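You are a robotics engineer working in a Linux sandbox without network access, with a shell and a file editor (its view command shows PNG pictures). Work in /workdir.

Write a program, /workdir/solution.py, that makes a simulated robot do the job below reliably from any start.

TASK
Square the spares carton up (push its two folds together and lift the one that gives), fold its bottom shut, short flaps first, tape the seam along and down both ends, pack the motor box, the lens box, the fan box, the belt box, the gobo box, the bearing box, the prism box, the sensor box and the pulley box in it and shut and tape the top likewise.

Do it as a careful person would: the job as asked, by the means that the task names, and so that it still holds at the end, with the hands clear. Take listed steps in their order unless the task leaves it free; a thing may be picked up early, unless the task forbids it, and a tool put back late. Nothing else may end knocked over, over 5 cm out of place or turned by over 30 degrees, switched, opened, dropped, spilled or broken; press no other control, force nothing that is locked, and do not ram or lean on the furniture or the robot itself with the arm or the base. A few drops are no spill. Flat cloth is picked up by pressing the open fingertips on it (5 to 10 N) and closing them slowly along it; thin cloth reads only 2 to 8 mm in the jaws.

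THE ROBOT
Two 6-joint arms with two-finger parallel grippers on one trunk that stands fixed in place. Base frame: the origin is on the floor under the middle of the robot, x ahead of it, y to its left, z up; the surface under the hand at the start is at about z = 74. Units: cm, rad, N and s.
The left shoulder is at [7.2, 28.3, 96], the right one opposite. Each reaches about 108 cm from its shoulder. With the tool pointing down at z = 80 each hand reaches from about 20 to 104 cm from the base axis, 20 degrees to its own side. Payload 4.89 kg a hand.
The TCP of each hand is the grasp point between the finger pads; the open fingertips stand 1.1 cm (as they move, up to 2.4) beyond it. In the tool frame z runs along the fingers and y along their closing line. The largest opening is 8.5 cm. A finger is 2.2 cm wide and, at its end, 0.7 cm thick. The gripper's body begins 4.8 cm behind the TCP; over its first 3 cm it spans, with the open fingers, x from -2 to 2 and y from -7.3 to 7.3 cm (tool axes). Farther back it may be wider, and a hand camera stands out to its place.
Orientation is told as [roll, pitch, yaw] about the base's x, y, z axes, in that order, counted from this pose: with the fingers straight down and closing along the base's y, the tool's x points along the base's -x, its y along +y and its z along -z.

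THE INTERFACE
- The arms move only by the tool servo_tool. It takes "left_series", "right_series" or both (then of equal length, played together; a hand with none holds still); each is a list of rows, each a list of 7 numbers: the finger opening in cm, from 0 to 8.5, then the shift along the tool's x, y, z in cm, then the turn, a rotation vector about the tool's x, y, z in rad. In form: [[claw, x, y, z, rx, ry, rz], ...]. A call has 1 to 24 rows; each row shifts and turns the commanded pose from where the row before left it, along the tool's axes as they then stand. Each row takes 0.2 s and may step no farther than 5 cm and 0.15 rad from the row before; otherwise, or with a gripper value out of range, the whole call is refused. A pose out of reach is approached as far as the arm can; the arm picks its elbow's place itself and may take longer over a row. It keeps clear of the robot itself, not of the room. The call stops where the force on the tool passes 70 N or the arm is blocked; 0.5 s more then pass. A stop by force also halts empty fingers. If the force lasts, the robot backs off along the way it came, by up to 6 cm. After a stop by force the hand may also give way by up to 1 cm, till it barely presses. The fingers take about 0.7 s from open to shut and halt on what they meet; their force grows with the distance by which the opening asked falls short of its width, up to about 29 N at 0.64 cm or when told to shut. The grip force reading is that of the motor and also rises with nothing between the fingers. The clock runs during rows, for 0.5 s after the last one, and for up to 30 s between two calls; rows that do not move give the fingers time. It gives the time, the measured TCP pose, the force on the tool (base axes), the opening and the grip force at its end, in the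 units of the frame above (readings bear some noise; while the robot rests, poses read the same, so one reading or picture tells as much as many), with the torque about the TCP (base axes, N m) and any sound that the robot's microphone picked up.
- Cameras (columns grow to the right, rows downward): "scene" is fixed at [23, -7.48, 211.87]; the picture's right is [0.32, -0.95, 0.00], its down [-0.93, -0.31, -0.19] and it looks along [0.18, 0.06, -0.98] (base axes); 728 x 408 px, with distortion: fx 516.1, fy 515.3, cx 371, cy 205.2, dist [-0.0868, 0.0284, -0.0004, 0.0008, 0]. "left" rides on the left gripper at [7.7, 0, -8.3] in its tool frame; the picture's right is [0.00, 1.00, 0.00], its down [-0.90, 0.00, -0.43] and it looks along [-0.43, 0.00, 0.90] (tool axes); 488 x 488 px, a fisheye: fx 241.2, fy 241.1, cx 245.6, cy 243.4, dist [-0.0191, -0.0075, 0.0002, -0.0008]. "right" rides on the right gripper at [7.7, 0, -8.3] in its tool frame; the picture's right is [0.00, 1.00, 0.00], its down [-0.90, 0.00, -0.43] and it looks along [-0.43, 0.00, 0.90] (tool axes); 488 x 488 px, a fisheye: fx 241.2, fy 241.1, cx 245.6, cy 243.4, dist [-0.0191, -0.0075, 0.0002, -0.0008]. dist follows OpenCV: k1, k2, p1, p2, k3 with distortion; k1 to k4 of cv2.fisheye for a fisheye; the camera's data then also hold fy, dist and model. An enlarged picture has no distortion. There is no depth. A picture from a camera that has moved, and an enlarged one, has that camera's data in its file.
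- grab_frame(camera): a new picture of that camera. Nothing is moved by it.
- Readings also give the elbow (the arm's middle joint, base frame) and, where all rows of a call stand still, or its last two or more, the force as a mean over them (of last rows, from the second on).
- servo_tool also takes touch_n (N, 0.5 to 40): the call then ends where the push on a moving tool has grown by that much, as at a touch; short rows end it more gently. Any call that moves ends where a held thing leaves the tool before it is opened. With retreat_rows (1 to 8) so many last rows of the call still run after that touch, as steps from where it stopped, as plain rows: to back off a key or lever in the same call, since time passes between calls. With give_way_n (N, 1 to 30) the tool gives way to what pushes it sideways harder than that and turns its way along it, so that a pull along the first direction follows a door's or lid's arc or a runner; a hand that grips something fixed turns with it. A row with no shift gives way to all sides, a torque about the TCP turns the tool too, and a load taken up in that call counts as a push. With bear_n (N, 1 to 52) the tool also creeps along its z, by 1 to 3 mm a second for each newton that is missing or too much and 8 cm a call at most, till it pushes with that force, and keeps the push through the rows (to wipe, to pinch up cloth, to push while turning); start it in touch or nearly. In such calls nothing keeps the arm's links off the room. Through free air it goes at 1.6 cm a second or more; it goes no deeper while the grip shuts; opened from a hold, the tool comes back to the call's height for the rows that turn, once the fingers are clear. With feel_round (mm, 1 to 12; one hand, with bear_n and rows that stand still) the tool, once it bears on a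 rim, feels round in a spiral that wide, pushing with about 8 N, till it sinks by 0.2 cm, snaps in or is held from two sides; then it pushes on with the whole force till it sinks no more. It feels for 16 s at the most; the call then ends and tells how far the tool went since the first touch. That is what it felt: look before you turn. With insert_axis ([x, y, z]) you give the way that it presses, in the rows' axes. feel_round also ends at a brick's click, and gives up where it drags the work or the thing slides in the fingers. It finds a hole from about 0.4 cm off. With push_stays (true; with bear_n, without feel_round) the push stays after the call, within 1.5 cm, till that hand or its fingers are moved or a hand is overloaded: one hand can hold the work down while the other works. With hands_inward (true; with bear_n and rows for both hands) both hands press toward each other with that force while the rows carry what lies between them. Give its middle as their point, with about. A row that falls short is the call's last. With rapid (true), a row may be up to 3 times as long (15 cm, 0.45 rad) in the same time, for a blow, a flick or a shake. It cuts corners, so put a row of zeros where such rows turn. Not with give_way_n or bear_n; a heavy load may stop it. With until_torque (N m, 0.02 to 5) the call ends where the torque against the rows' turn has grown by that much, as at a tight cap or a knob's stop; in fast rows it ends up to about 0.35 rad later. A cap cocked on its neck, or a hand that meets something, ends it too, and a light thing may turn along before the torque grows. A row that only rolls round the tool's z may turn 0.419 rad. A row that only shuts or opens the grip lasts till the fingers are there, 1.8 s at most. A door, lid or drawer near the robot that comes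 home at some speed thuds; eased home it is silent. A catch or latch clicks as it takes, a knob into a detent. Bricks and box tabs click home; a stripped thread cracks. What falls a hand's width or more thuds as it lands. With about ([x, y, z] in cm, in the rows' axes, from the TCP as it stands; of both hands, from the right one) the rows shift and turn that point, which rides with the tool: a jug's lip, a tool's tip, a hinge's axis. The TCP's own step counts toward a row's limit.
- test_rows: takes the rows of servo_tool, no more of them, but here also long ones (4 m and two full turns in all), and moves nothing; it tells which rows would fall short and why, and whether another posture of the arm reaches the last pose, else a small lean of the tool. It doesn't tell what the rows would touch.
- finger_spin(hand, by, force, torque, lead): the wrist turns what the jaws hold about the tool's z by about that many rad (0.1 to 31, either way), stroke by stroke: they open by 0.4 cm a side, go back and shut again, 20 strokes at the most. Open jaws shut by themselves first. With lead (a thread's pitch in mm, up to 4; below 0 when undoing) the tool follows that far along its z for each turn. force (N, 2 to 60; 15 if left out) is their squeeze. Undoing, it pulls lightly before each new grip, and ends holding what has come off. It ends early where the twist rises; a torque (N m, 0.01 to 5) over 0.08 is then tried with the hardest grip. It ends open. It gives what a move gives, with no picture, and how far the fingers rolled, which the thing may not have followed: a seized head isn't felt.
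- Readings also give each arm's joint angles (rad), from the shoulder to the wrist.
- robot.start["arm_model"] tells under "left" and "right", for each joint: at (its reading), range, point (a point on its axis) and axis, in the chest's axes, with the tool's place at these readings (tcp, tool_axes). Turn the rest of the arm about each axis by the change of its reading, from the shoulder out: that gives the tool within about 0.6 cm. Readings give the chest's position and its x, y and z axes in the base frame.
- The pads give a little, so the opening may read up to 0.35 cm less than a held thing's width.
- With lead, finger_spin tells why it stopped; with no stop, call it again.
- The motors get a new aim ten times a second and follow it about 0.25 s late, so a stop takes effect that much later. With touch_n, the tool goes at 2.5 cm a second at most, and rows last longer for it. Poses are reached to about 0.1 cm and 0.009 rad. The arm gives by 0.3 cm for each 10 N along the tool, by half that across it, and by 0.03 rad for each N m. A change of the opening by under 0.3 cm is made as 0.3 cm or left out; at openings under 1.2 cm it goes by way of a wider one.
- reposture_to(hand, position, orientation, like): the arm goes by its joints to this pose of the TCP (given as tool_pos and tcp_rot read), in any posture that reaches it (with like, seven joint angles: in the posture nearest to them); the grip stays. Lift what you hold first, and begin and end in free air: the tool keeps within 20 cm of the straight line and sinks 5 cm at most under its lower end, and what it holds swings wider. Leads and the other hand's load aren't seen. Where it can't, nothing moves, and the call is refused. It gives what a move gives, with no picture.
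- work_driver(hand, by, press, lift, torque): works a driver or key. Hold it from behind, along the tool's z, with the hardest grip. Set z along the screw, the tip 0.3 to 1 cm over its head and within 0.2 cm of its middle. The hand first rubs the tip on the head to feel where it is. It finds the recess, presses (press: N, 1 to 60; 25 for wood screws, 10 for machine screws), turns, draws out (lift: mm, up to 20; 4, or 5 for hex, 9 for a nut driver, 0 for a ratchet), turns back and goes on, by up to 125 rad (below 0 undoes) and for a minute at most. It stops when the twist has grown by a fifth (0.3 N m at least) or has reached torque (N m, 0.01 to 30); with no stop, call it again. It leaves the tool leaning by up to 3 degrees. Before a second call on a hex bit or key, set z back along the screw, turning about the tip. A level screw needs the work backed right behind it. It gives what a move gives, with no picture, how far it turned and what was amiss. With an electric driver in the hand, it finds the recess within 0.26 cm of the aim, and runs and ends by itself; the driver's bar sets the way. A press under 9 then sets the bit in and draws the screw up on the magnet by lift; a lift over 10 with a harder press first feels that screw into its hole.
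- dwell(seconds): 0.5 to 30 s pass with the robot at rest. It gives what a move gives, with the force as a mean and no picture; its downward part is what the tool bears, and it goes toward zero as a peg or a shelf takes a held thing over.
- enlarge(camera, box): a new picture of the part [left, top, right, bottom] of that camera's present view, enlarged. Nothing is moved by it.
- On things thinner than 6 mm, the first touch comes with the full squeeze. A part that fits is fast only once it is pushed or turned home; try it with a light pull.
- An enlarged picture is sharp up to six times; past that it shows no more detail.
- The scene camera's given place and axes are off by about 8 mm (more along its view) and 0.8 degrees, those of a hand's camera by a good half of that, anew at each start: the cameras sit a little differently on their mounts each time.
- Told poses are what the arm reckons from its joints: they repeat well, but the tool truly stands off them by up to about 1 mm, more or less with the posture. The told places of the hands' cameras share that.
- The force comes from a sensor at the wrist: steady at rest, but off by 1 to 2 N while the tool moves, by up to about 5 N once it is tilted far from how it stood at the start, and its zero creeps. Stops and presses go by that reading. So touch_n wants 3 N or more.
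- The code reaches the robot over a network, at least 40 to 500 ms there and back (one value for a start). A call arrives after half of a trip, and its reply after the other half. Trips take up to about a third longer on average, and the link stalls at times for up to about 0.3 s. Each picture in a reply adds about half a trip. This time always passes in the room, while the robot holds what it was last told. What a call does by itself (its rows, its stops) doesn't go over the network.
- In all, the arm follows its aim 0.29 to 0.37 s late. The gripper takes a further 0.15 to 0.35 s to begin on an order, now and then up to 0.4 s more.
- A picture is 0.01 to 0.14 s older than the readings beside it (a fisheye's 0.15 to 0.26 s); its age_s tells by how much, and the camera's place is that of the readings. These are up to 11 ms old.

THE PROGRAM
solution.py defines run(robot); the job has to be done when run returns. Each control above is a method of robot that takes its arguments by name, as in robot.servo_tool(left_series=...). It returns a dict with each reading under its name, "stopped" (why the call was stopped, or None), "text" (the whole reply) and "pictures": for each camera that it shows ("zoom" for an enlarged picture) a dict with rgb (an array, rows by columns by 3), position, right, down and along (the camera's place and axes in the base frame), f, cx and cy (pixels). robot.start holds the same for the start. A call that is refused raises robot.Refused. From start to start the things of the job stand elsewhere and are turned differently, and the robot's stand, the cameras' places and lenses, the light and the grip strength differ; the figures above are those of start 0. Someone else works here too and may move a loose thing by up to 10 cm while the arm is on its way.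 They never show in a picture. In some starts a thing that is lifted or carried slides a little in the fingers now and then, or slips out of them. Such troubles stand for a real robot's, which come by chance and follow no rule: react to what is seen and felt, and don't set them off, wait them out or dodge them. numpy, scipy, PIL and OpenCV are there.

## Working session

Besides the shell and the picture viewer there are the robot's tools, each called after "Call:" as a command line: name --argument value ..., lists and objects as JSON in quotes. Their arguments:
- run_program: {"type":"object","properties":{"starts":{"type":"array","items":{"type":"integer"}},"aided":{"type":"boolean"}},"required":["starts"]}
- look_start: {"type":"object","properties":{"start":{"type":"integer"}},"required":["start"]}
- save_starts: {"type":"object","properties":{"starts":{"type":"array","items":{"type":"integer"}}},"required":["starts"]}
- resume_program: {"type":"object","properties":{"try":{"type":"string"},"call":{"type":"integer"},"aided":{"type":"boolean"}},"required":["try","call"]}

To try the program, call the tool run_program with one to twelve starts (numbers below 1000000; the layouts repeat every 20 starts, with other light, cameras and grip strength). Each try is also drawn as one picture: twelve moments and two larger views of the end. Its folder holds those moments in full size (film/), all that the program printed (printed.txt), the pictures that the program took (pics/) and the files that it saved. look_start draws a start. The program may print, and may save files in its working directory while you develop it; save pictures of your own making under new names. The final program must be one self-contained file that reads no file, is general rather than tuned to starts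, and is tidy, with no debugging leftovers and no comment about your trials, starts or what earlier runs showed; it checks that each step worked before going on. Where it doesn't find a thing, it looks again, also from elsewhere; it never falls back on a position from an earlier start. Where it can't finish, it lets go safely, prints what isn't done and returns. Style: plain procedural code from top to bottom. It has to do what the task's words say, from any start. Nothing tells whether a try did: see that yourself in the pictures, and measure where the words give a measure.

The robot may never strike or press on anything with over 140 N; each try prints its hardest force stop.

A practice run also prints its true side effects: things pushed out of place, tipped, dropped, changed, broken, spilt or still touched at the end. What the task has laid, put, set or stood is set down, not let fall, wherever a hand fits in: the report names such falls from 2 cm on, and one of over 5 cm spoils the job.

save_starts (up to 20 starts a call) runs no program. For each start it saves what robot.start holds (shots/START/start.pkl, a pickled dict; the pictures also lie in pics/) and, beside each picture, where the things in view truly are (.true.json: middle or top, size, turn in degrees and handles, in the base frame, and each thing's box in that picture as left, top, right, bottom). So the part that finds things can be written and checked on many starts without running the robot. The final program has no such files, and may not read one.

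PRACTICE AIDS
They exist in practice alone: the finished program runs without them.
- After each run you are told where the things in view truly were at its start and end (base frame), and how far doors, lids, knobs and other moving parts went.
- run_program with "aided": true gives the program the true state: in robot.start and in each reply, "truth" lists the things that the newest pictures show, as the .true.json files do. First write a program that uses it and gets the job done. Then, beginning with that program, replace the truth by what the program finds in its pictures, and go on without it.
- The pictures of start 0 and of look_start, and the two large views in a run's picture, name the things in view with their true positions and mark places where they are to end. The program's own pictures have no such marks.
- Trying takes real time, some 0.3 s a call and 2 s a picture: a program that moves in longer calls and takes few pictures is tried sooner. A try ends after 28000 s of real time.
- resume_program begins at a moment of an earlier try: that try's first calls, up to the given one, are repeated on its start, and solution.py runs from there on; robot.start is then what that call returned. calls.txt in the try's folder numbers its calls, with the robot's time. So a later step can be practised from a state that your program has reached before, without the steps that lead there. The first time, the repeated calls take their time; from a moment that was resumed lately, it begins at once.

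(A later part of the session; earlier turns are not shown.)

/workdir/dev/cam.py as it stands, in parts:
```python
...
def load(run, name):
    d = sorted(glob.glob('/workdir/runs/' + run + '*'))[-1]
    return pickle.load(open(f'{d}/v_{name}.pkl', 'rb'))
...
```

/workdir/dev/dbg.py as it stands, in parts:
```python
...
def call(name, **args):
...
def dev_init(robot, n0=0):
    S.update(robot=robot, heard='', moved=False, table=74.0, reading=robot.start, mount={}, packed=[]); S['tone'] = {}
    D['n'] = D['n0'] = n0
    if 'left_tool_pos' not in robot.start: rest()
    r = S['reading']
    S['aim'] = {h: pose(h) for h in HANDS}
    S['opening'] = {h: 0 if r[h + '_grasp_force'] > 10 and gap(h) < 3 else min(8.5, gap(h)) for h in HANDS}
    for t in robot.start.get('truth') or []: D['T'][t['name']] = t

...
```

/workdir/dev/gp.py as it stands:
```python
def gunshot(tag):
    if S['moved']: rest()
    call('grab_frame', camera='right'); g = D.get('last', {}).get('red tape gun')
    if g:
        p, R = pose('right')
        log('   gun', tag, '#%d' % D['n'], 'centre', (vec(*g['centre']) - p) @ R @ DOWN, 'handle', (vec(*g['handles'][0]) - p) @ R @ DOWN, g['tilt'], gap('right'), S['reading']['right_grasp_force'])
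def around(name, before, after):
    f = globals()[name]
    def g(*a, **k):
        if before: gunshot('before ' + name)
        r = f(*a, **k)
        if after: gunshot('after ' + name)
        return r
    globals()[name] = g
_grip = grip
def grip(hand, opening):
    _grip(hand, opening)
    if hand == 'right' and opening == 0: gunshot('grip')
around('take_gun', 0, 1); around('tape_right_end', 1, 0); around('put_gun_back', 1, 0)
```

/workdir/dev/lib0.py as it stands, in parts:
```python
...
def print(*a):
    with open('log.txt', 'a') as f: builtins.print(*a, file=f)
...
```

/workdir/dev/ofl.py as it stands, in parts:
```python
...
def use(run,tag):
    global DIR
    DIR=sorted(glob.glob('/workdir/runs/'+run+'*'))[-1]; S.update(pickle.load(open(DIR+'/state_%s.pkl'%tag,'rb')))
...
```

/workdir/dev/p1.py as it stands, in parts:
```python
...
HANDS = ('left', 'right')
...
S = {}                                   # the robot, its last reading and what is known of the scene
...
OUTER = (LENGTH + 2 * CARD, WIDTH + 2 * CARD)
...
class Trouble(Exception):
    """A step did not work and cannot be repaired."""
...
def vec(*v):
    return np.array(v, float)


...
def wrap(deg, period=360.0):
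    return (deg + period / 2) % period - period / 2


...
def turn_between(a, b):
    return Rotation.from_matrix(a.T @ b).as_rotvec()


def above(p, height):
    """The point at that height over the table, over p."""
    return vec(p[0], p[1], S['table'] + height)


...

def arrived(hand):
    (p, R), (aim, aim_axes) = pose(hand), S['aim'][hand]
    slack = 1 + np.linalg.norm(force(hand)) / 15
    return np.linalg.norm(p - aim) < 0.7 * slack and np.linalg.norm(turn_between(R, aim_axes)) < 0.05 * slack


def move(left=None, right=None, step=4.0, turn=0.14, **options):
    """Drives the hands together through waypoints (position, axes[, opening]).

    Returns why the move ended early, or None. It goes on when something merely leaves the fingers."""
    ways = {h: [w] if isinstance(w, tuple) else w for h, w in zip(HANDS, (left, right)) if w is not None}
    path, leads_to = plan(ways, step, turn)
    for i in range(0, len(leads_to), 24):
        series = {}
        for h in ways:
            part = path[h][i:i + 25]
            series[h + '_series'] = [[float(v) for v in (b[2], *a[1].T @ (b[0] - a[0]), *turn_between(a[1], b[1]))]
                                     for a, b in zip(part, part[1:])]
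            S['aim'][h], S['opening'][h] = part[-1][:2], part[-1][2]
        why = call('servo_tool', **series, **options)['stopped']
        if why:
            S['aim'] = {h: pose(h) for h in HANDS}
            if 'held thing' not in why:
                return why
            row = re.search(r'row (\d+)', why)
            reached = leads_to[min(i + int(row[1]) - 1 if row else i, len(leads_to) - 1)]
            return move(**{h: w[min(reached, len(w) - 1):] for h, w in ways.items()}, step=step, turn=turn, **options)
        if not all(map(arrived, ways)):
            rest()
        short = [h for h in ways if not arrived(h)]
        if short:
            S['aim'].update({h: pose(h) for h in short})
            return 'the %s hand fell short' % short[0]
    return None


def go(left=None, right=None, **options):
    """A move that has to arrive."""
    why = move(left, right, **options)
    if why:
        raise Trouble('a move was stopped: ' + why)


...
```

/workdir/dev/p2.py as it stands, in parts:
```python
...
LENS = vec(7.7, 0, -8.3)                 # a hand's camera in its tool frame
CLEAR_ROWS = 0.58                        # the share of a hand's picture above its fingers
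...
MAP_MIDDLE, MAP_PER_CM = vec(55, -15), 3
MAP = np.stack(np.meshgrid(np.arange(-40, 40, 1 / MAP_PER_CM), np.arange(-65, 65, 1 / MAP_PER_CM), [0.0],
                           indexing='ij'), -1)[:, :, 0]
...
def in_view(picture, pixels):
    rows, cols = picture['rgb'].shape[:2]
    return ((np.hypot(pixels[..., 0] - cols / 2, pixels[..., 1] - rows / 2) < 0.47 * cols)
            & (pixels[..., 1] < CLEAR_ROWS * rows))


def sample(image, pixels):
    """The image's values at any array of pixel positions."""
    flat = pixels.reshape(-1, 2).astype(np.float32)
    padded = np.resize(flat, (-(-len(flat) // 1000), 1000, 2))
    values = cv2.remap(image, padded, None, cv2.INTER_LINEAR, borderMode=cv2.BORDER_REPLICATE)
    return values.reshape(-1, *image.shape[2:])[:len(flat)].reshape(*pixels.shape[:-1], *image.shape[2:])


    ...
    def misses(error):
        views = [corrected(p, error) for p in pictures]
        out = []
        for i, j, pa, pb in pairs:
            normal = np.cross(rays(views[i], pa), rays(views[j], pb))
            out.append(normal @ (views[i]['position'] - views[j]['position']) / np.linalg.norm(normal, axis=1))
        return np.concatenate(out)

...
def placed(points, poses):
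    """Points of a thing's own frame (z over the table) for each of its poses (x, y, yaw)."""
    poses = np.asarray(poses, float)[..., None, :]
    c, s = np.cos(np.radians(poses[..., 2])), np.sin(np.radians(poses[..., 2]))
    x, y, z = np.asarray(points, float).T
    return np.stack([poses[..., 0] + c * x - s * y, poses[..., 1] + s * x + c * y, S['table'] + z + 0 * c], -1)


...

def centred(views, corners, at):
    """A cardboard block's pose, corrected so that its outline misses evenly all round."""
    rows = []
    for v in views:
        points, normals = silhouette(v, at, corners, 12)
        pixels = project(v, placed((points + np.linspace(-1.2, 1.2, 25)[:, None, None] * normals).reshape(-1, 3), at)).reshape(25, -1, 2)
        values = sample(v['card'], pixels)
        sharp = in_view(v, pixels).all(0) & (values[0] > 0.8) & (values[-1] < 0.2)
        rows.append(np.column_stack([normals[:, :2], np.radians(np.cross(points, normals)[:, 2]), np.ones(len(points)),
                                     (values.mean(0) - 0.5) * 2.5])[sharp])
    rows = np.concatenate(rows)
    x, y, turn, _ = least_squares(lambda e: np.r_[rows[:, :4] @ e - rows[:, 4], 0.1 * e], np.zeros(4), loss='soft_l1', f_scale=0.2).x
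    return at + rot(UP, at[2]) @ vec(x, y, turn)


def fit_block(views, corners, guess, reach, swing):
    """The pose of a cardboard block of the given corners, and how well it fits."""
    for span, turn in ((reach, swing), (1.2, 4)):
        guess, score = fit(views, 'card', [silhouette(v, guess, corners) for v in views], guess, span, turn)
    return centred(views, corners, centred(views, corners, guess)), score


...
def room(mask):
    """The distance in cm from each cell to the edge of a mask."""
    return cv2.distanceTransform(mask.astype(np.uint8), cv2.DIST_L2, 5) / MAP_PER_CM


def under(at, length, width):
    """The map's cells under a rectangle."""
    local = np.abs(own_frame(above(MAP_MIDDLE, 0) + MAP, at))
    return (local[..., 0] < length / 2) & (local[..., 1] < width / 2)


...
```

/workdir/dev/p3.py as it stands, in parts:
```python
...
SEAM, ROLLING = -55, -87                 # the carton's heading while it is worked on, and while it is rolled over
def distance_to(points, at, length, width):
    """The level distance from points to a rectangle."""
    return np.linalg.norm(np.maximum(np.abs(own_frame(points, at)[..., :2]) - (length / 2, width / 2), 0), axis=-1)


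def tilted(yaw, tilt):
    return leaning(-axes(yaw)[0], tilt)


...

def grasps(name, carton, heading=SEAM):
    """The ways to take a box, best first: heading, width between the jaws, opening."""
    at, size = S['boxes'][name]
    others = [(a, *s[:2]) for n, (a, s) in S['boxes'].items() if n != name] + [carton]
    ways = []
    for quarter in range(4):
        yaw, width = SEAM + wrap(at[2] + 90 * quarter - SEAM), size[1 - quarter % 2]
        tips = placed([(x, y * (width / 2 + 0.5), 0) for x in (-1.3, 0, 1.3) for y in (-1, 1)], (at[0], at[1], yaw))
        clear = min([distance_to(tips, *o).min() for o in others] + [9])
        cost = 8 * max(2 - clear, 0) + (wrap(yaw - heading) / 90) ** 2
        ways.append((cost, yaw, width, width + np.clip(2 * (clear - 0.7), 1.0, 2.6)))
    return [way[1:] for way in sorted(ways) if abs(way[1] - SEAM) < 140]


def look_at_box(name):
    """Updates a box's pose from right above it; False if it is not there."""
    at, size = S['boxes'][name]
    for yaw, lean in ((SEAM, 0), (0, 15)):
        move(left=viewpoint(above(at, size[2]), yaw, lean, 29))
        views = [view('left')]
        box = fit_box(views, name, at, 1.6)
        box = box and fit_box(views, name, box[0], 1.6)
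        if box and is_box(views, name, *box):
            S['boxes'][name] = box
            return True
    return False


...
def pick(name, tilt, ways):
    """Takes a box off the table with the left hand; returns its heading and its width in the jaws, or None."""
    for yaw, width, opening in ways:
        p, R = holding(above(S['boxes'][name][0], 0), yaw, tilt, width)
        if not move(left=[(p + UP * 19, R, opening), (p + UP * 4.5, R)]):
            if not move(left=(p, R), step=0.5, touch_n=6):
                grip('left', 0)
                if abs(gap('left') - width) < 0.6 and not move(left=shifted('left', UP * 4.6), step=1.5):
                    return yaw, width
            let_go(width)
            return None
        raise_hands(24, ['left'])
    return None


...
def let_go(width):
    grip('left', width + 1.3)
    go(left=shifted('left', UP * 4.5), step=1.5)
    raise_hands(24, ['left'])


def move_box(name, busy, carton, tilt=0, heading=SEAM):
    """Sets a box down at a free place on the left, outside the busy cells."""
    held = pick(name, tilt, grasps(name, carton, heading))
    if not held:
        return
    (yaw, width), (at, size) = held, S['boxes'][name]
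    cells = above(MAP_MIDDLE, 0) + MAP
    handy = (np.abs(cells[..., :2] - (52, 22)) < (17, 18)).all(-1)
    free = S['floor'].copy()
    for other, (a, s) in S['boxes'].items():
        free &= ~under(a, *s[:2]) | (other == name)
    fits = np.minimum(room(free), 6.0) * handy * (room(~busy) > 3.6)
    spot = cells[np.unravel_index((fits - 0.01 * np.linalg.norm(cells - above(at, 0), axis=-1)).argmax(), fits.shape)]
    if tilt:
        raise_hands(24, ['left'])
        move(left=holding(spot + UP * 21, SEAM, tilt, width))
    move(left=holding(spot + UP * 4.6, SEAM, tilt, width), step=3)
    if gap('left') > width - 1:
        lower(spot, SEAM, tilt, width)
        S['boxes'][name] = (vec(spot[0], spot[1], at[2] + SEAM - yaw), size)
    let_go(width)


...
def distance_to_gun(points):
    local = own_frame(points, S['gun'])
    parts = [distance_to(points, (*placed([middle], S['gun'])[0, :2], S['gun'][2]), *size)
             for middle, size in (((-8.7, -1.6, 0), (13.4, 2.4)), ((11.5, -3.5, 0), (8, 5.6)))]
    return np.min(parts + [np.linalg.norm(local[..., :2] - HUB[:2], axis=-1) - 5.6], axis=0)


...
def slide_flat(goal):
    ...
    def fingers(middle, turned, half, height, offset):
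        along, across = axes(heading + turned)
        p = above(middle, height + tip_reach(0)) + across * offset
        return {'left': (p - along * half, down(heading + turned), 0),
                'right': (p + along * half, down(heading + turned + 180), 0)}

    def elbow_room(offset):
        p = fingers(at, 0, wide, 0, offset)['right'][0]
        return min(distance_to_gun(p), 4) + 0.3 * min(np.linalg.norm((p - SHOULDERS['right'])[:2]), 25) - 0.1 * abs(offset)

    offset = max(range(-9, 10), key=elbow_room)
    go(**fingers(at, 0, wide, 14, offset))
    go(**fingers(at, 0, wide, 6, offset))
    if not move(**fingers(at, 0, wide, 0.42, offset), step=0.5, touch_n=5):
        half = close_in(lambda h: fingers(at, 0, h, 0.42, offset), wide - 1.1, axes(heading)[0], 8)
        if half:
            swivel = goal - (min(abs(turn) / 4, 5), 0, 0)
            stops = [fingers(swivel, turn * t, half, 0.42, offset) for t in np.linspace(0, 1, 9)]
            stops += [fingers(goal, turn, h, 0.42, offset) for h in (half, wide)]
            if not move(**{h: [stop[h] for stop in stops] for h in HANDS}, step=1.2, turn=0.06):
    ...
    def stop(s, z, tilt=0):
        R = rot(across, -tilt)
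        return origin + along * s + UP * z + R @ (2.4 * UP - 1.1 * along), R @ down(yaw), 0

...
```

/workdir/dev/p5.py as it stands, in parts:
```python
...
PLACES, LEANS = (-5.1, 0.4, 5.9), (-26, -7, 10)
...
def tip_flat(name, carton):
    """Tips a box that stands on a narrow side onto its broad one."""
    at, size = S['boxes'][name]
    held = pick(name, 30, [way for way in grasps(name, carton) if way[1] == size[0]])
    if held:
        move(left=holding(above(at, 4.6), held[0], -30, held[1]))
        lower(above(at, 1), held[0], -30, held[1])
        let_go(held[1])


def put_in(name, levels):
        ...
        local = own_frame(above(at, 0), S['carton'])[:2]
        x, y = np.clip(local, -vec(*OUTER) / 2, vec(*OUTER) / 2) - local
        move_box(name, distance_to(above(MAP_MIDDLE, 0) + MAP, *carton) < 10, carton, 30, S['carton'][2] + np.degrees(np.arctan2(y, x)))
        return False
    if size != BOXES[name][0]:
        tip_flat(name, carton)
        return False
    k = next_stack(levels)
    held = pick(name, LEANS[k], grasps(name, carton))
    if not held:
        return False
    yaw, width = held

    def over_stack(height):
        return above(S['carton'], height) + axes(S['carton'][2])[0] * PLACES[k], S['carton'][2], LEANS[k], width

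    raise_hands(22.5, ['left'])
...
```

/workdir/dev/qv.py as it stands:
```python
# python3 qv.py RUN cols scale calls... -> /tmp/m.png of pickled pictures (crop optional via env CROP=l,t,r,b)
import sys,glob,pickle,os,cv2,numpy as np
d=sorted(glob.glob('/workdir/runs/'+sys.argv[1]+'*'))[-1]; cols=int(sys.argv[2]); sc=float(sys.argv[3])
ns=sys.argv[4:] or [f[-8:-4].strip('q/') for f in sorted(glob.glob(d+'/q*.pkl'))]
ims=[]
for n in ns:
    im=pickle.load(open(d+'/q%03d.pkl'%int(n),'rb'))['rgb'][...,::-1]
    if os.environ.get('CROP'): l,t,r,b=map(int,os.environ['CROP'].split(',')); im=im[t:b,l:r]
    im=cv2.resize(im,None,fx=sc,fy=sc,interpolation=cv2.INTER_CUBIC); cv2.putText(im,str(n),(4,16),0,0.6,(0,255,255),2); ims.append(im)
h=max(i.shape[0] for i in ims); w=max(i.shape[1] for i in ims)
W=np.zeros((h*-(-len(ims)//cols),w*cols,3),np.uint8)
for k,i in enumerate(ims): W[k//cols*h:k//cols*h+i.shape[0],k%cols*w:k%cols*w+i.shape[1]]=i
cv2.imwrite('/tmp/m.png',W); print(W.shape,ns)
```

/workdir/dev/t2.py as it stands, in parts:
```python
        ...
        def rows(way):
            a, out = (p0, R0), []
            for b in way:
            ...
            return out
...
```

```bash
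cd /workdir/dev; python3 - <<'E'
s=open('p1.py').read()
s=s.replace("""def arrived(hand):
""","""def rows(states):
    \"\"\"The servo's rows from each state (position, axes, opening) to the next.\"\"\"
    return [[float(v) for v in (b[2], *a[1].T @ (b[0] - a[0]), *turn_between(a[1], b[1]))] for a, b in zip(states, states[1:])]


def in_reach(*stops):
    \"\"\"Whether both hands can go through some pairs of states.\"\"\"
    series = {h + '_series': rows([S['aim'][h]] + [stop[h] for stop in stops]) for h in HANDS}
    return 'fall short' not in call('test_rows', **series)['text']


def arrived(hand):
""")
s=s.replace("""            series[h + '_series'] = [[float(v) for v in (b[2], *a[1].T @ (b[0] - a[0]), *turn_between(a[1], b[1]))]
                                     for a, b in zip(part, part[1:])]
""","""            series[h + '_series'] = rows(part)
""")
open('p1.py','w').write(s)
s=open('p2.py').read()
s=s.replace("""    rows, cols = picture['rgb'].shape[:2]
    return ((np.hypot(pixels[..., 0] - cols / 2, pixels[..., 1] - rows / 2) < 0.47 * cols)
            & (pixels[..., 1] < CLEAR_ROWS * rows))""","""    height, width = picture['rgb'].shape[:2]
    return ((np.hypot(pixels[..., 0] - width / 2, pixels[..., 1] - height / 2) < 0.47 * width)
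            & (pixels[..., 1] < CLEAR_ROWS * height))""")
a=s.index('def centred'); b=s.index('def fit_block')
s=s[:a]+s[a:b].replace('rows','misses').replace("""        misses.append(np.column_stack([normals[:, :2], np.radians(np.cross(points, normals)[:, 2]), np.ones(len(points)),
                                     (values""","""        misses.append(np.column_stack([normals[:, :2], np.radians(np.cross(points, normals)[:, 2]), np.ones(len(points)),
                                       (values""")+s[b:]
open('p2.py','w').write(s)
s=open('p3.py').read()
a=s.index("    def elbow_room"); b=s.index("    go(**fingers(at, 0, wide, 14, offset))")
s=s[:a]+"""    offsets = sorted(range(-10, 11), key=lambda o: 0.1 * abs(o) - min(distance_to_gun(fingers(at, 0, wide, 0, o)['right'][0]), 4))
    offset = next((o for o in offsets if in_reach(*[fingers(at, 0, wide, z, o) for z in (14, -0.5)])), None)
    if offset is None:
        raise Trouble('the flat carton lies out of reach')
"""+s[b:]
open('p3.py','w').write(s)
E
./mk.sh p1.py p2.py p3.py p4.py p5.py dbg.py gp.py tf.py
```

```text
(no output)
```

Call:
run_program --starts '[118]' --aided true

```text
start 118: the program ran to its end; ended at 892 s after 541 calls; force stops 0; side effects: none; picture: runs/072_start118/film.png
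truly, at the start (base frame, cm): spares carton middle [41.3, -6.6, 74.2], turned -120.0 degrees; motor box middle [64.5, 0.8, 75.8], turned -85.0 degrees; spares carton inside top [37.7, -4.5, 81.8], turned -120.0 degrees; lens box middle [43.5, 36.9, 75.6], turned 169.0 degrees; fan box middle [61.6, 10.4, 75.2], turned -98.0 degrees; belt box middle [48.5, 16.5, 75.1], turned 165.0 degrees; gobo box middle [56.5, 20.3, 75.0], turned 97.0 degrees; bearing box middle [41.7, 13.7, 75.4], turned -9.0 degrees; prism box middle [36.6, 25.2, 75.5], turned -95.0 degrees; sensor box middle [76.5, 16.7, 75.0], turned 31.0 degrees; pulley box middle [49.8, 24.3, 75.3], turned -32.0 degrees; spares carton left top flap middle [50.2, -7.8, 74.8], turned to 0.0 degrees (shut 90.0, open 0.0); spares carton front top flap middle [48.7, -11.0, 74.2], turned to 0.0 degrees (shut 90.0, open 0.0); carton leaflet middle [83.1, -10.7, 87.3], turned -85.0 degrees; spares carton back top flap middle [41.1, -23.9, 75.1], turned to 0.0 degrees (shut 90.0, open 0.0); spares carton left wall middle [43.1, -3.6, 74.8], turned to 2.0 degrees (shut 90.0, open 0.0)
truly, at the end (base frame, cm): spares carton middle [56.2, -10.3, 79.0], turned -55.0 degrees; belt box middle [53.4, -19.8, 78.2], turned 125.0 degrees; gobo box middle [47.3, -10.8, 79.3], turned 125.0 degrees; bearing box middle [50.4, -15.3, 78.9], turned 35.0 degrees; prism box middle [53.4, -19.7, 80.8], turned -55.0 degrees; sensor box middle [76.5, 16.7, 75.0], turned 31.0 degrees; pulley box middle [49.8, 24.3, 75.3], turned -32.0 degrees; carton leaflet middle [85.5, -10.2, 87.3], turned -91.0 degrees; spares carton front top flap middle [56.2, -10.4, 87.6], turned to 0.9 degrees (shut 90.0, open 0.0); spares carton right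 top flap middle [56.4, -24.1, 87.2], turned to 0.2 degrees (shut 90.0, open 0.0); spares carton back top flap middle [43.9, -19.5, 87.6], turned to 1.2 degrees (shut 90.0, open 0.0); spares carton left top flap middle [43.7, -5.7, 87.2], turned to 0.3 degrees (shut 90.0, open 0.0)
truly, parts that move: spares carton left top flap turns from 90 (shut) to 0 (open) degrees: 0 at the start, 0 to 0.4 on the way, 0.3 at the end; spares carton front top flap turns from 90 (shut) to 0 (open) degrees: 0 at the start, 0 to 0.9 on the way, 0.9 at the end; spares carton back top flap turns from 90 (shut) to 0 (open) degrees: 0 at the start, 0 to 1.3 on the way, 1.2 at the end; spares carton left wall turns from 90 (shut) to 0 (open) degrees: 2 at the start, 2 to 110.7 on the way, 87.8 at the end; spares carton left bottom flap turns from 90 (shut) to 0 (open) degrees: 0 at the start, 0 to 92.6 on the way, 89.7 at the end; spares carton right top flap turns from 90 (shut) to 0 (open) degrees: -0 at the start, -0 to 0.2 on the way, 0.2 at the end; spares carton back wall turns from 90 (shut) to 0 (open) degrees: 178 at the start, 69.3 to 178 on the way, 92.2 at the end; spares carton right wall turns from 90 (shut) to 0 (open) degrees: 2 at the start, 2 to 110.7 on the way, 87.8 at the end
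Stopped because the sensor box could not be packed. Not done: packing the boxes, shutting and taping the top.
```

```bash
cd /workdir; cat runs/072_start118/log.txt | cut -c1-250 | sed -n '8,200p' | grep -v "^== \(turn\|stand\)" 
```

```text
  move_box('motor',) #60 -> None
  look_at_flat() #65 -> [  37.25  -13.15 -121.47]
  close_in(19.5, 8) #86 -> 19.09703349547956
  look_at_flat(16,) #93 -> [ 49.86 -14.59 -81.91]
  slide_flat() #93 -> None
== make_room1 at #93 t131 mine [ 49.86 -14.59 -81.91] true [48.9, -7.1, 74.2] -81.0 0 in [44.7, -7.7, 81.8] -81.0 bw=178
  push_folds(42, 0.6) #106 -> None
  look_at_carton() #111 -> 0
== square_up1 at #111 t176 mine [ 49.1   -7.81 -82.39] true [48.8, -5.7, 74.2] -82.0 0 in [44.7, -6.3, 81.8] -82.0 bw=110 lw=70 rw=70
  close_in(10.9, 14) #115 -> 10.681090831870058
     -> [1] 
  look_at_carton() #126 -> 0
  close_in(10.9, 14) #129 -> 10.9
     -> [0] 
  look_at_carton() #139 -> 0
== fold_short_flaps1 at #143 t241 mine [ 50.05 -15.04 -55.62] true [44.1, -19.6, 86.4] -55.0 90 in [50.3, -15.2, 90.6] -55.0 bw=92 lbf=92 lw=90 rbf=92 rw=88
     -> True 5.0
  press('right', 22) #147 -> -0.09492121390968344
  press('left', 26) #154 -> -0.2749890576246111
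== fold_long_flaps1 at #155 t266 mine [ 50.05 -15.04 -55.62] true [44.6, -19.3, 86.4] -55.0 90 in [50.8, -14.8, 90.6] -55.0 bbf=90 bw=92 fbf=90 lbf=90 lw=88 rbf=90 rw=88
     -> True 
  look_at_carton() #162 -> 0
  look_at_gun() #169 -> [ 54.71 -51.28  26.1 ]
   gun grip #174 centre [4.44 1.75 0.12] handle [-4.85  0.08  0.14] 0 2.21 34.7
   gun after take_gun #179 centre [ 4.48  1.77 -0.06] handle [-4.88  0.09  0.17] 91 2.21 35.1
== take_gun1 at #179 t302 mine [ 51.1  -15.13 -55.67] true [44.6, -19.3, 86.4] -55.0 90 in [50.9, -14.9, 90.6] -55.0 bbf=90 bw=92 fbf=90 lbf=90 lw=88 rbf=90 rw=88
   gun before tape_right_end #182 centre [4.52 1.72 0.03] handle [-4.84 -0.05  0.22] 92 2.21 34.8
     roll #199 2.21 11.3,-5.4@110:0.4/1.9 11.3,-5.4@110:0.7/1.6 11.3,-5.4@110:3.3/1.3 11.3,-5.4@110:4.8/1.1 11.3,-5.4@110:5.1/1.1 11.3,-5.4@110:5.0/1.1 11.3,-4.7@110:4.5/1.0r 11.3,-4.1@110:4.5/0.9 11.3,-3.4@110:5.0/0.9r 11.3,-2.7@110:4.8/0.8 11.3,-2.
     roll #211 2.21 10.6,0.0@70:0.5/1.9 10.6,0.0@70:0.5/1.6 10.6,0.0@70:0.5/1.3 10.6,0.0@70:1.7/1.1 10.6,0.0@70:9.9/1.0 10.4,0.0@70:7.8/0.9 10.0,0.0@70:8.8/0.9 9.0,0.0@70:8.9/0.9 8.0,0.0@70:9.5/0.9r
     roll #221 2.21 6.5,0.0@66:11.1/1.0r 4.5,0.0@66:10.2/1.0r 2.0,0.0@66:10.0/1.1r -0.5,0.0@66:9.7/1.1r -3.0,0.0@66:6.8/1.0r -5.5,0.0@66:9.0/1.0r -8.0,0.0@66:9.1/1.0r -9.5,0.0@66:9.3/1.0
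     roll #223 2.21 -10.0,0.0@50:5.3/1.1r -10.0,0.0@30:4.9/1.1
  press('left', 28) #229 -> -0.06748195212090186
     roll #231 2.21 -11.0,0.0@30:3.5/0.9 -11.8,0.0@30:0.1/0.7
#252 servo t394 L [ 54.6 -20.2  92.8] [-1.5 -0.9 25.6] 7.36 R [ 38.6   3.2 103.6] [-0.1  4.5 -1.6] 2.21  snap
     roll #252 2.21 -11.3,-1.0@5:-0.4/2.0 -11.3,-1.0@5:0.3/1.7 -11.3,-1.0@5:0.3/1.4 -11.3,-1.0@5:0.4/1.1 -11.3,-1.0@5:6.0/0.9r -11.3,-1.3@5:3.7/0.9 -11.3,-1.6@5:6.0/0.9 -11.3,-2.0@5:4.0/0.9 -11.3,-2.3@5:5.1/0.9r -11.3,-2.7@5:3.9/0.9 -11.3,-3.0@5:5.0/
== tape_seam1 at #258 t408 mine [ 51.1  -15.13 -55.67] true [44.3, -19.6, 86.4] -55.0 90 in [50.5, -15.2, 90.6] -55.0 bbf=90 bw=92 fbf=90 lbf=90 lw=88 rbf=90 rw=88
   gun before put_gun_back #260 centre [4.49 1.69 0.09] handle [-4.9   0.12 -0.03] 89 2.21 35.3
== put_gun_back1 at #266 t430 mine [ 51.1  -15.13 -55.67] true [44.3, -19.6, 86.4] -55.0 90 in [50.5, -15.2, 90.6] -55.0 bbf=90 bw=92 fbf=90 lbf=90 lw=88 rbf=90 rw=88
     slid 0.23125321250043385
  look_at_carton() #271 -> 0
== is_taped1 at #276 t440 mine [ 50.69 -15.47 -56.  ] true [44.3, -19.6, 86.4] -55.0 90 in [50.5, -15.2, 90.6] -55.0 bbf=90 bw=92 fbf=90 lbf=90 lw=88 rbf=90 rw=88
     -> True [0.82 0.88 0.91 0.89 0.93 0.92 0.89 0.91 0.88 0.86 0.86 0.65 0.64 0.65 0.68 0.82 0.78 0.8  0.78]
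  close_in(10.9, 14) #280 -> 10.803167084979922
     -> [0] 
  look_at_carton() #290 -> 0
  close_in(10.9, 14) #293 -> 10.9
     -> [1] 
  look_at_carton() #304 -> 0
  close_in(10.9, 14) #307 -> 10.9
     -> [1] 
  look_at_carton() #318 -> 0
  close_in(10.9, 14) #321 -> 10.9
     -> [0] 
  look_at_carton() #331 -> 0
  pick('motor', -26) #341 -> (np.float64(-54.71192798069649), 4.6)
  lower(np.float64(-55.47405086402534), -26, 4.6, 0.9) #350 -> 1.0642152346848377
== put_in1 at #353 t578 mine [ 50.06 -14.92 -55.47] true [56.2, -10.3, 79.0] -55.0 90 in [49.9, -14.7, 74.8] -55.0 bbf=90 bw=92 fbf=90 lbf=90 lw=88 rbf=90 rw=88
     -> True 
  pick('lens', -7) #360 -> (np.float64(-11.490195908473368), 4.2)
  lower(np.float64(-55.47405086402534), -7, 4.2, 0.35) #369 -> 0.11335437977155038
== put_in2 at #372 t616 mine [ 50.06 -14.92 -55.47] true [56.2, -10.3, 79.0] -55.0 90 in [49.9, -14.7, 74.8] -55.0 bbf=90 bw=92 fbf=90 lbf=90 lw=88 rbf=90 rw=88
     -> True 
  pick('fan', 10) #379 -> (np.float64(-54.90267431593588), 4.5)
  lower(np.float64(-55.47405086402534), 10, 4.5, 0.9) #388 -> 0.8009845028341971
== put_in3 at #391 t651 mine [ 50.06 -14.92 -55.47] true [56.2, -10.3, 79.0] -55.0 90 in [49.9, -14.7, 74.8] -55.0 bbf=90 bw=92 fbf=90 lbf=90 lw=88 rbf=90 rw=88
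     -> True 
  pick('belt', 10) #398 -> (np.float64(-15.732741619388662), 5.2)
  lower(np.float64(-55.47405086402534), 10, 5.2, 0.9) #407 -> 3.3316234525781994
== put_in4 at #410 t686 mine [ 50.06 -14.92 -55.47] true [56.2, -10.3, 79.0] -55.0 90 in [49.9, -14.7, 74.8] -55.0 bbf=90 bw=92 fbf=90 lbf=90 lw=88 rbf=90 rw=88
     -> True 
  pick('gobo', -26) #417 -> (np.float64(-83.0728962465663), 3.8)
  lower(np.float64(-55.47405086402534), -26, 3.8, 0.9) #426 -> 4.556359949128947
== put_in5 at #429 t720 mine [ 50.06 -14.92 -55.47] true [56.2, -10.3, 79.0] -55.0 90 in [49.9, -14.7, 74.8] -55.0 bbf=90 bw=92 fbf=90 lbf=90 lw=88 rbf=90 rw=88
     -> True 
  pick('bearing', -7) #436 -> (np.float64(-99.0323999922224), 3.4)
  lower(np.float64(-55.47405086402534), -7, 3.4, 0.35) #445 -> 3.7639506876402464
== put_in6 at #448 t754 mine [ 50.06 -14.92 -55.47] true [56.2, -10.3, 79.0] -55.0 90 in [49.9, -14.7, 74.8] -55.0 bbf=90 bw=92 fbf=90 lbf=90 lw=88 rbf=90 rw=88
     -> True 
  pick('prism', 10) #455 -> (np.float64(-95.483957138135), 4.0)
  lower(np.float64(-55.47405086402534), 10, 4.0, 0.9) #464 -> 5.334813824445618
== put_in7 at #467 t789 mine [ 50.06 -14.92 -55.47] true [56.2, -10.3, 79.0] -55.0 90 in [49.9, -14.7, 74.8] -55.0 bbf=90 bw=92 fbf=90 lbf=90 lw=88 rbf=90 rw=88
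     -> True 
  pick('sensor', -26) #475 -> None
== put_in8 at #475 t801 mine [ 50.06 -14.92 -55.47] true [56.2, -10.3, 79.0] -55.0 90 in [49.9, -14.7, 74.8] -55.0 bbf=90 bw=92 fbf=90 lbf=90 lw=88 rbf=90 rw=88
     -> False 
  pick('sensor', -26) #483 -> None
== put_in9 at #483 t812 mine [ 50.06 -14.92 -55.47] true [56.2, -10.3, 79.0] -55.0 90 in [49.9, -14.7, 74.8] -55.0 bbf=90 bw=92 fbf=90 lbf=90 lw=88 rbf=90 rw=88
     -> False 
  pick('sensor', -26) #491 -> None
== put_in10 at #491 t822 mine [ 50.06 -14.92 -55.47] true [56.2, -10.3, 79.0] -55.0 90 in [49.9, -14.7, 74.8] -55.0 bbf=90 bw=92 fbf=90 lbf=90 lw=88 rbf=90 rw=88
     -> False 
  pick('sensor', -26) #499 -> None
== put_in11 at #499 t833 mine [ 50.06 -14.92 -55.47] true [56.2, -10.3, 79.0] -55.0 90 in [49.9, -14.7, 74.8] -55.0 bbf=90 bw=92 fbf=90 lbf=90 lw=88 rbf=90 rw=88
     -> False 
  pick('sensor', -26) #507 -> None
== put_in12 at #507 t844 mine [ 50.06 -14.92 -55.47] true [56.2, -10.3, 79.0] -55.0 90 in [49.9, -14.7, 74.8] -55.0 bbf=90 bw=92 fbf=90 lbf=90 lw=88 rbf=90 rw=88
     -> False 
  pick('sensor', -26) #515 -> None
== put_in13 at #515 t856 mine [ 50.06 -14.92 -55.47] true [56.2, -10.3, 79.0] -55.0 90 in [49.9, -14.7, 74.8] -55.0 bbf=90 bw=92 fbf=90 lbf=90 lw=88 rbf=90 rw=88
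     -> False 
  pick('sensor', -26) #523 -> None
== put_in14 at #523 t867 mine [ 50.06 -14.92 -55.47] true [56.2, -10.3, 79.0] -55.0 90 in [49.9, -14.7, 74.8] -55.0 bbf=90 bw=92 fbf=90 lbf=90 lw=88 rbf=90 rw=88
     -> False 
  pick('sensor', -26) #531 -> None
== put_in15 at #531 t878 mine [ 50.06 -14.92 -55.47] true [56.2, -10.3, 79.0] -55.0 90 in [49.9, -14.7, 74.8] -55.0 bbf=90 bw=92 fbf=90 lbf=90 lw=88 rbf=90 rw=88
     -> False 
  pick('sensor', -26) #539 -> None
== put_in16 at #539 t890 mine [ 50.06 -14.92 -55.47] true [56.2, -10.3, 79.0] -55.0 90 in [49.9, -14.7, 74.8] -55.0 bbf=90 bw=92 fbf=90 lbf=90 lw=88 rbf=90 rw=88
     -> False 
TROUBLE #539 the sensor box could not be packed pack:1373 < run:1413 < run:1534 < <module>:74 < _run_code:88 < _run_module_as_main:203
END #541
```

```bash
cd /workdir; python3 - <<'E'
import json,glob,numpy as np
for s in range(20):
    T={}
    for f in glob.glob('shots/%d/pics/*.true.json'%s):
        j=json.load(open(f)); j=j if isinstance(j,list) else j.get('things',j)
        for t in j: T[t['name']]=t
    L=T.get('carton leaflet')
    if not L: print(s,'no leaflet'); continue
    c=np.array(L['centre']); a=np.radians(L['yaw']); al=np.array([np.cos(a),np.sin(a)]); ac=np.array([-al[1],al[0]])
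    out=[]
    for n,t in T.items():
        if n.endswith(' box'):
            d=np.array(t['centre'][:2])-c[:2]
            if d@ac>-22: out.append('%s(%.0f,%.0f) u%.0f v%.1f'%(n[:3],*t['centre'][:2],d@al,d@ac))
    print(s,L['centre'],L['size'],L['yaw'],L.get('tilt'),out)
E
cd dev; python3 qv.py 072_start118 3 1 $(ls ../runs/072_start118/q4[67]*.pkl | sed 's/.*q//; s/.pkl//' | tail -3)
```

```text
0 [88.9, -15.0, 87.3] [42.0, 19.3, 26.5] -90.0 0 ['bel(70,12) u-27 v-18.5']
1 no leaflet
2 no leaflet
3 no leaflet
4 no leaflet
5 no leaflet
6 no leaflet
7 [81.7, -8.0, 87.3] [42.0, 19.3, 26.5] -86.0 0 ['len(60,33) u-42 v-19.2', 'bel(63,3) u-12 v-18.2', 'gob(67,22) u-31 v-12.4']
8 no leaflet
9 no leaflet
10 [80.7, -21.0, 87.3] [42.0, 19.3, 26.5] -94.0 0 ['gob(64,5) u-25 v-18.2', 'pul(62,21) u-41 v-22.0']
11 no leaflet
12 no leaflet
13 [86.0, -25.9, 87.3] [42.0, 19.3, 26.5] -102.0 0 ['sen(74,3) u-26 v-18.1']
14 [78.5, -21.6, 87.3] [42.0, 19.3, 26.5] -93.0 0 ['mot(64,5) u-25 v-16.1', 'bel(66,23) u-44 v-14.8', 'gob(68,12) u-33 v-11.9']
15 [86.5, -21.1, 87.3] [42.0, 19.3, 26.5] -91.0 0 ['len(70,5) u-26 v-16.8', 'gob(72,14) u-35 v-15.6']
16 [81.9, -23.7, 87.3] [42.0, 19.3, 26.5] -88.0 0 ['fan(60,13) u-37 v-20.2', 'bel(67,5) u-29 v-13.5', 'sen(65,26) u-50 v-14.9']
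17 no leaflet
18 [83.1, -10.7, 87.3] [42.0, 19.3, 26.5] -85.0 0 ['mot(64,1) u-13 v-17.5', 'fan(62,10) u-23 v-19.6', 'sen(76,17) u-28 v-4.2']
19 no leaflet
(488, 1464, 3) ['460', '470', '478']
```

View /tmp/m.png

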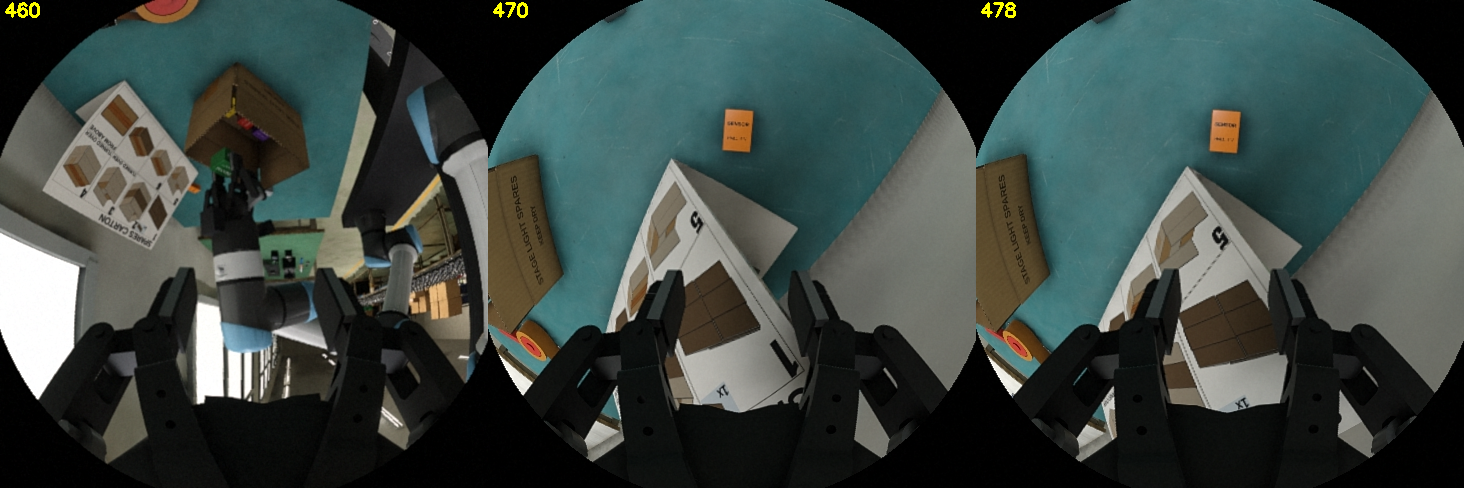

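```bash
cd /workdir/dev; python3 - <<'E'
s=open('p2.py').read()
s=s.replace("""def under(at, length, width):""","""def room_at(mask, points):
    return sample(room(mask), ((points[:, :2] - MAP_MIDDLE - MAP[0, 0, :2]) * MAP_PER_CM)[:, ::-1])


def under(at, length, width):""")
open('p2.py','w').write(s)
s=open('p3.py').read()
a=s.index("def grasps"); b=s.index("def look_at_box")
s=s[:a]+'''def grasps(name, carton, tilt, heading=SEAM):
    """The ways to take a box, best first: heading, width between the jaws, opening.

    A good way has room for the fingers, keeps the camera and the wrist over bare table and has not failed just now."""
    at, size = S['boxes'][name]
    others = [(a, *s[:2]) for n, (a, s) in S['boxes'].items() if n != name] + [carton]
    ways = []
    for quarter in range(4):
        yaw, width = SEAM + wrap(at[2] + 90 * quarter - SEAM), size[1 - quarter % 2]
        tips = placed([(x, y * (width / 2 + 0.5), 0) for x in (-1.3, 0, 1.3) for y in (-1, 1)], (at[0], at[1], yaw))
        clear = min([distance_to(tips, *o).min() for o in others] + [9])
        hand = above(at, 2) + vec(LENS, (0, 0, -20)) @ tilted(yaw, tilt).T
        cost = (8 * max(2 - clear, 0) + 0.6 * max(6 - room_at(S['floor'], hand).min(), 0) + (wrap(yaw - heading) / 90) ** 2
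                + 2 * sum(abs(wrap(yaw - missed)) < 45 for missed in S['missed']))
        ways.append((cost, yaw, width, width + np.clip(2 * (clear - 0.7), 1.0, 2.6)))
    return [way[1:] for way in sorted(ways) if abs(way[1] - SEAM) < 140]


'''+s[b:]
s=s.replace("""                    return yaw, width
            let_go(width)
""","""                    S['missed'] = []
                    return yaw, width
            S['missed'].append(yaw)
            let_go(width)
""")
s=s.replace("grasps(name, carton, heading))","grasps(name, carton, tilt, heading))")
open('p3.py','w').write(s)
s=open('p5.py').read()
s=s.replace("grasps(name, carton) if","grasps(name, carton, 30) if").replace("grasps(name, carton))","grasps(name, carton, LEANS[k]))").replace("packed=[])","packed=[], missed=[])")
open('p5.py','w').write(s)
s=open('dbg.py').read().replace("packed=[])","packed=[], missed=[])"); open('dbg.py','w').write(s)
E
cat ofl.py; grep -n "grasps(" p*.py | grep -v old
python3 - <<'E'
import pickle,cv2,numpy as np
ims=[]
for f in ('072_start118/q174','072_start118/q179','072_start118/q182','072_start118/q260','069_start108/q201'):
    im=pickle.load(open('/workdir/runs/%s.pkl'%f,'rb'))['rgb'][10:420,180:320,::-1]
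    ims.append(cv2.resize((255*(im/255.)**0.7).astype(np.uint8),None,fx=2.3,fy=2.3,interpolation=cv2.INTER_CUBIC))
cv2.imwrite('/tmp/m.png',np.hstack(ims))
E
```

```text
import pickle,glob,numpy as np,sys,base64,zlib,builtins
for f in ('p1.py','p2.py','p3.py','p4.py','p5.py'): exec(open('/workdir/dev/'+f).read())
np.set_printoptions(precision=2,suppress=True,linewidth=170)
log=print
def use(run,tag):
    global DIR
    DIR=sorted(glob.glob('/workdir/runs/'+run+'*'))[-1]; S.update(pickle.load(open(DIR+'/state_%s.pkl'%tag,'rb')))
def V(n):
    p=pickle.load(open(DIR+'/q%03d.pkl'%n,'rb')); return prepared(p,p['cam'])
def draw(v,outlines,layer=None,sc=2,crop=(60,0,430,300)):
    im=v['rgb'][...,::-1].copy() if layer is None else cv2.cvtColor((v[layer]*255).astype(np.uint8),cv2.COLOR_GRAY2BGR)
    im=cv2.resize(im,None,fx=sc,fy=sc,interpolation=cv2.INTER_CUBIC)
    for pts,col in outlines:
        for x,y in project(v,pts): cv2.circle(im,(int((x+.5)*sc),int((y+.5)*sc)),2,col,-1)
    l,t,r,b=[c*sc for c in crop]; return im[t:b,l:r]
p3.py:157:def grasps(name, carton, tilt, heading=SEAM):
p3.py:231:    held = pick(name, tilt, grasps(name, carton, tilt, heading))
p5.py:40:    held = pick(name, 30, [way for way in grasps(name, carton, 30) if way[1] == size[0]])
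p5.py:62:    held = pick(name, LEANS[k], grasps(name, carton, LEANS[k]))
```

View /tmp/m.png

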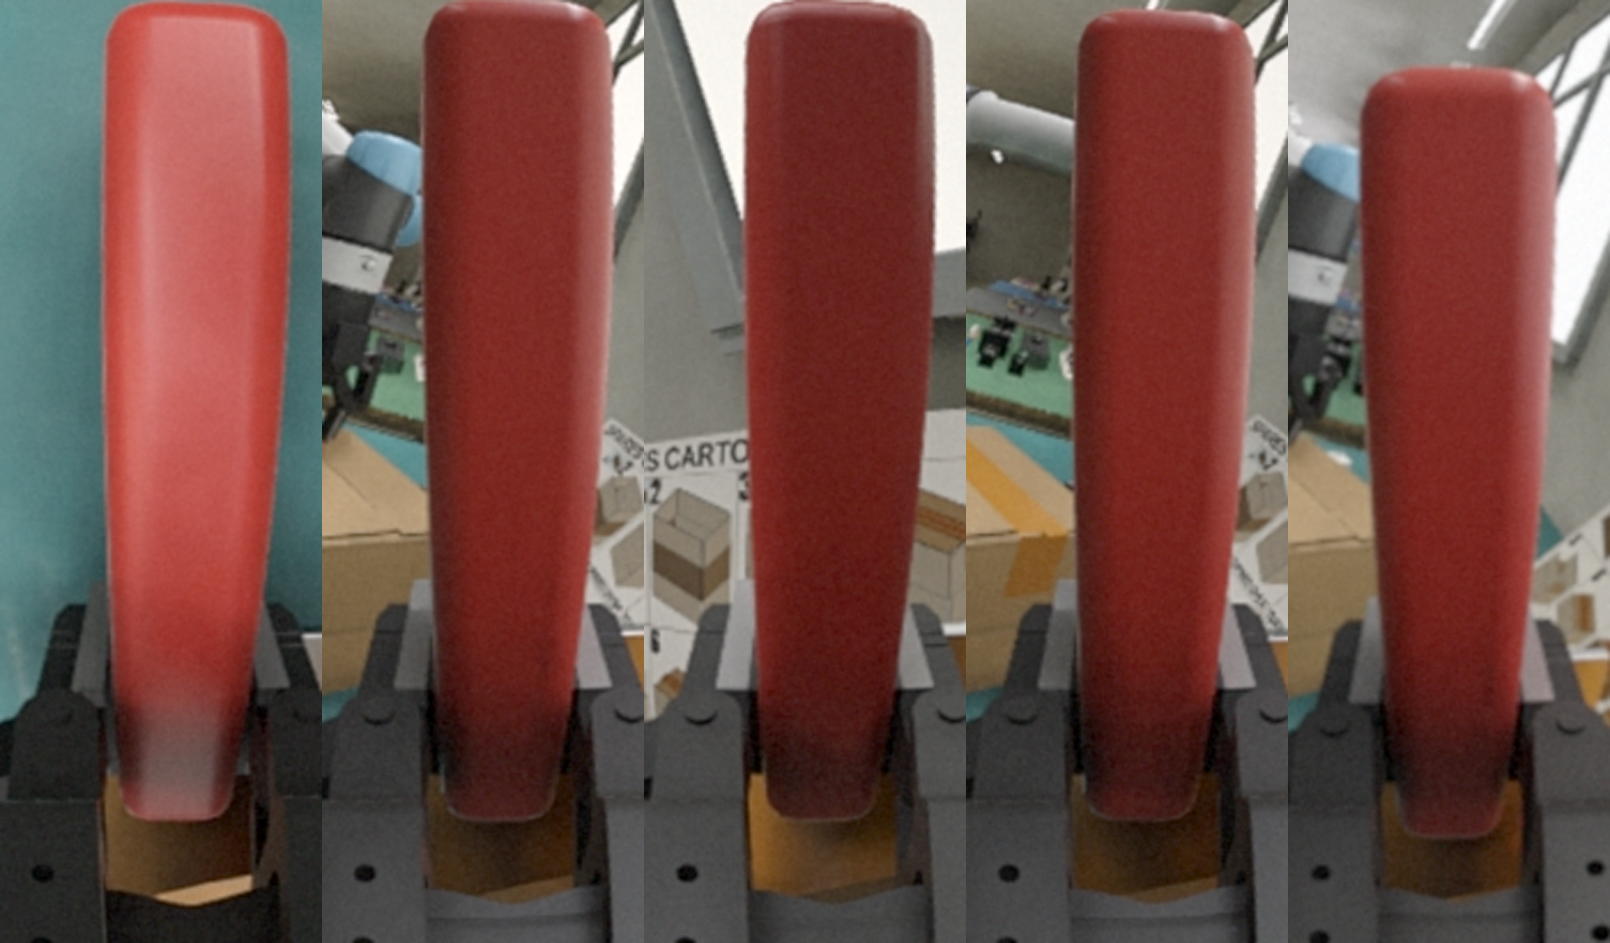

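```bash
cd /workdir/dev; sed -i 's/clip((pose(.right.)\[0\]\[2\] - p\[2\] - 0.6)/clip((pose('"'right'"')[0][2] - p[2] - 0.25)/' p4.py; grep -n "slid = " p4.py; ./mk.sh p1.py p2.py p3.py p4.py p5.py dbg.py gp.py tf.py; python3 - <<'E'
exec(open('/workdir/dev/ofl.py').read())
use('072_start118','put_in7'); S['missed']=[]
for t in (-26,-7,10): print(t, grasps('sensor',(S['carton'],*OUTER),t))
S['missed']=[-149]; print(grasps('sensor',(S['carton'],*OUTER),-26))
E
```

```text
157:    slid = np.clip((pose('right')[0][2] - p[2] - 0.25) / R[2, 0], 0, 8)
-26 [(np.float64(30.279249467560135), 5.0, np.float64(7.6)), (np.float64(-149.72075053243987), 5.0, np.float64(7.6)), (np.float64(-59.720750532439865), 3.2, np.float64(5.800000000000001))]
-7 [(np.float64(-59.720750532439865), 3.2, np.float64(5.800000000000001)), (np.float64(-149.72075053243987), 5.0, np.float64(7.6)), (np.float64(30.279249467560135), 5.0, np.float64(7.6))]
10 [(np.float64(-59.720750532439865), 3.2, np.float64(5.800000000000001)), (np.float64(-149.72075053243987), 5.0, np.float64(7.6)), (np.float64(30.279249467560135), 5.0, np.float64(7.6))]
[(np.float64(30.279249467560135), 5.0, np.float64(7.6)), (np.float64(-59.720750532439865), 3.2, np.float64(5.800000000000001)), (np.float64(-149.72075053243987), 5.0, np.float64(7.6))]
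```

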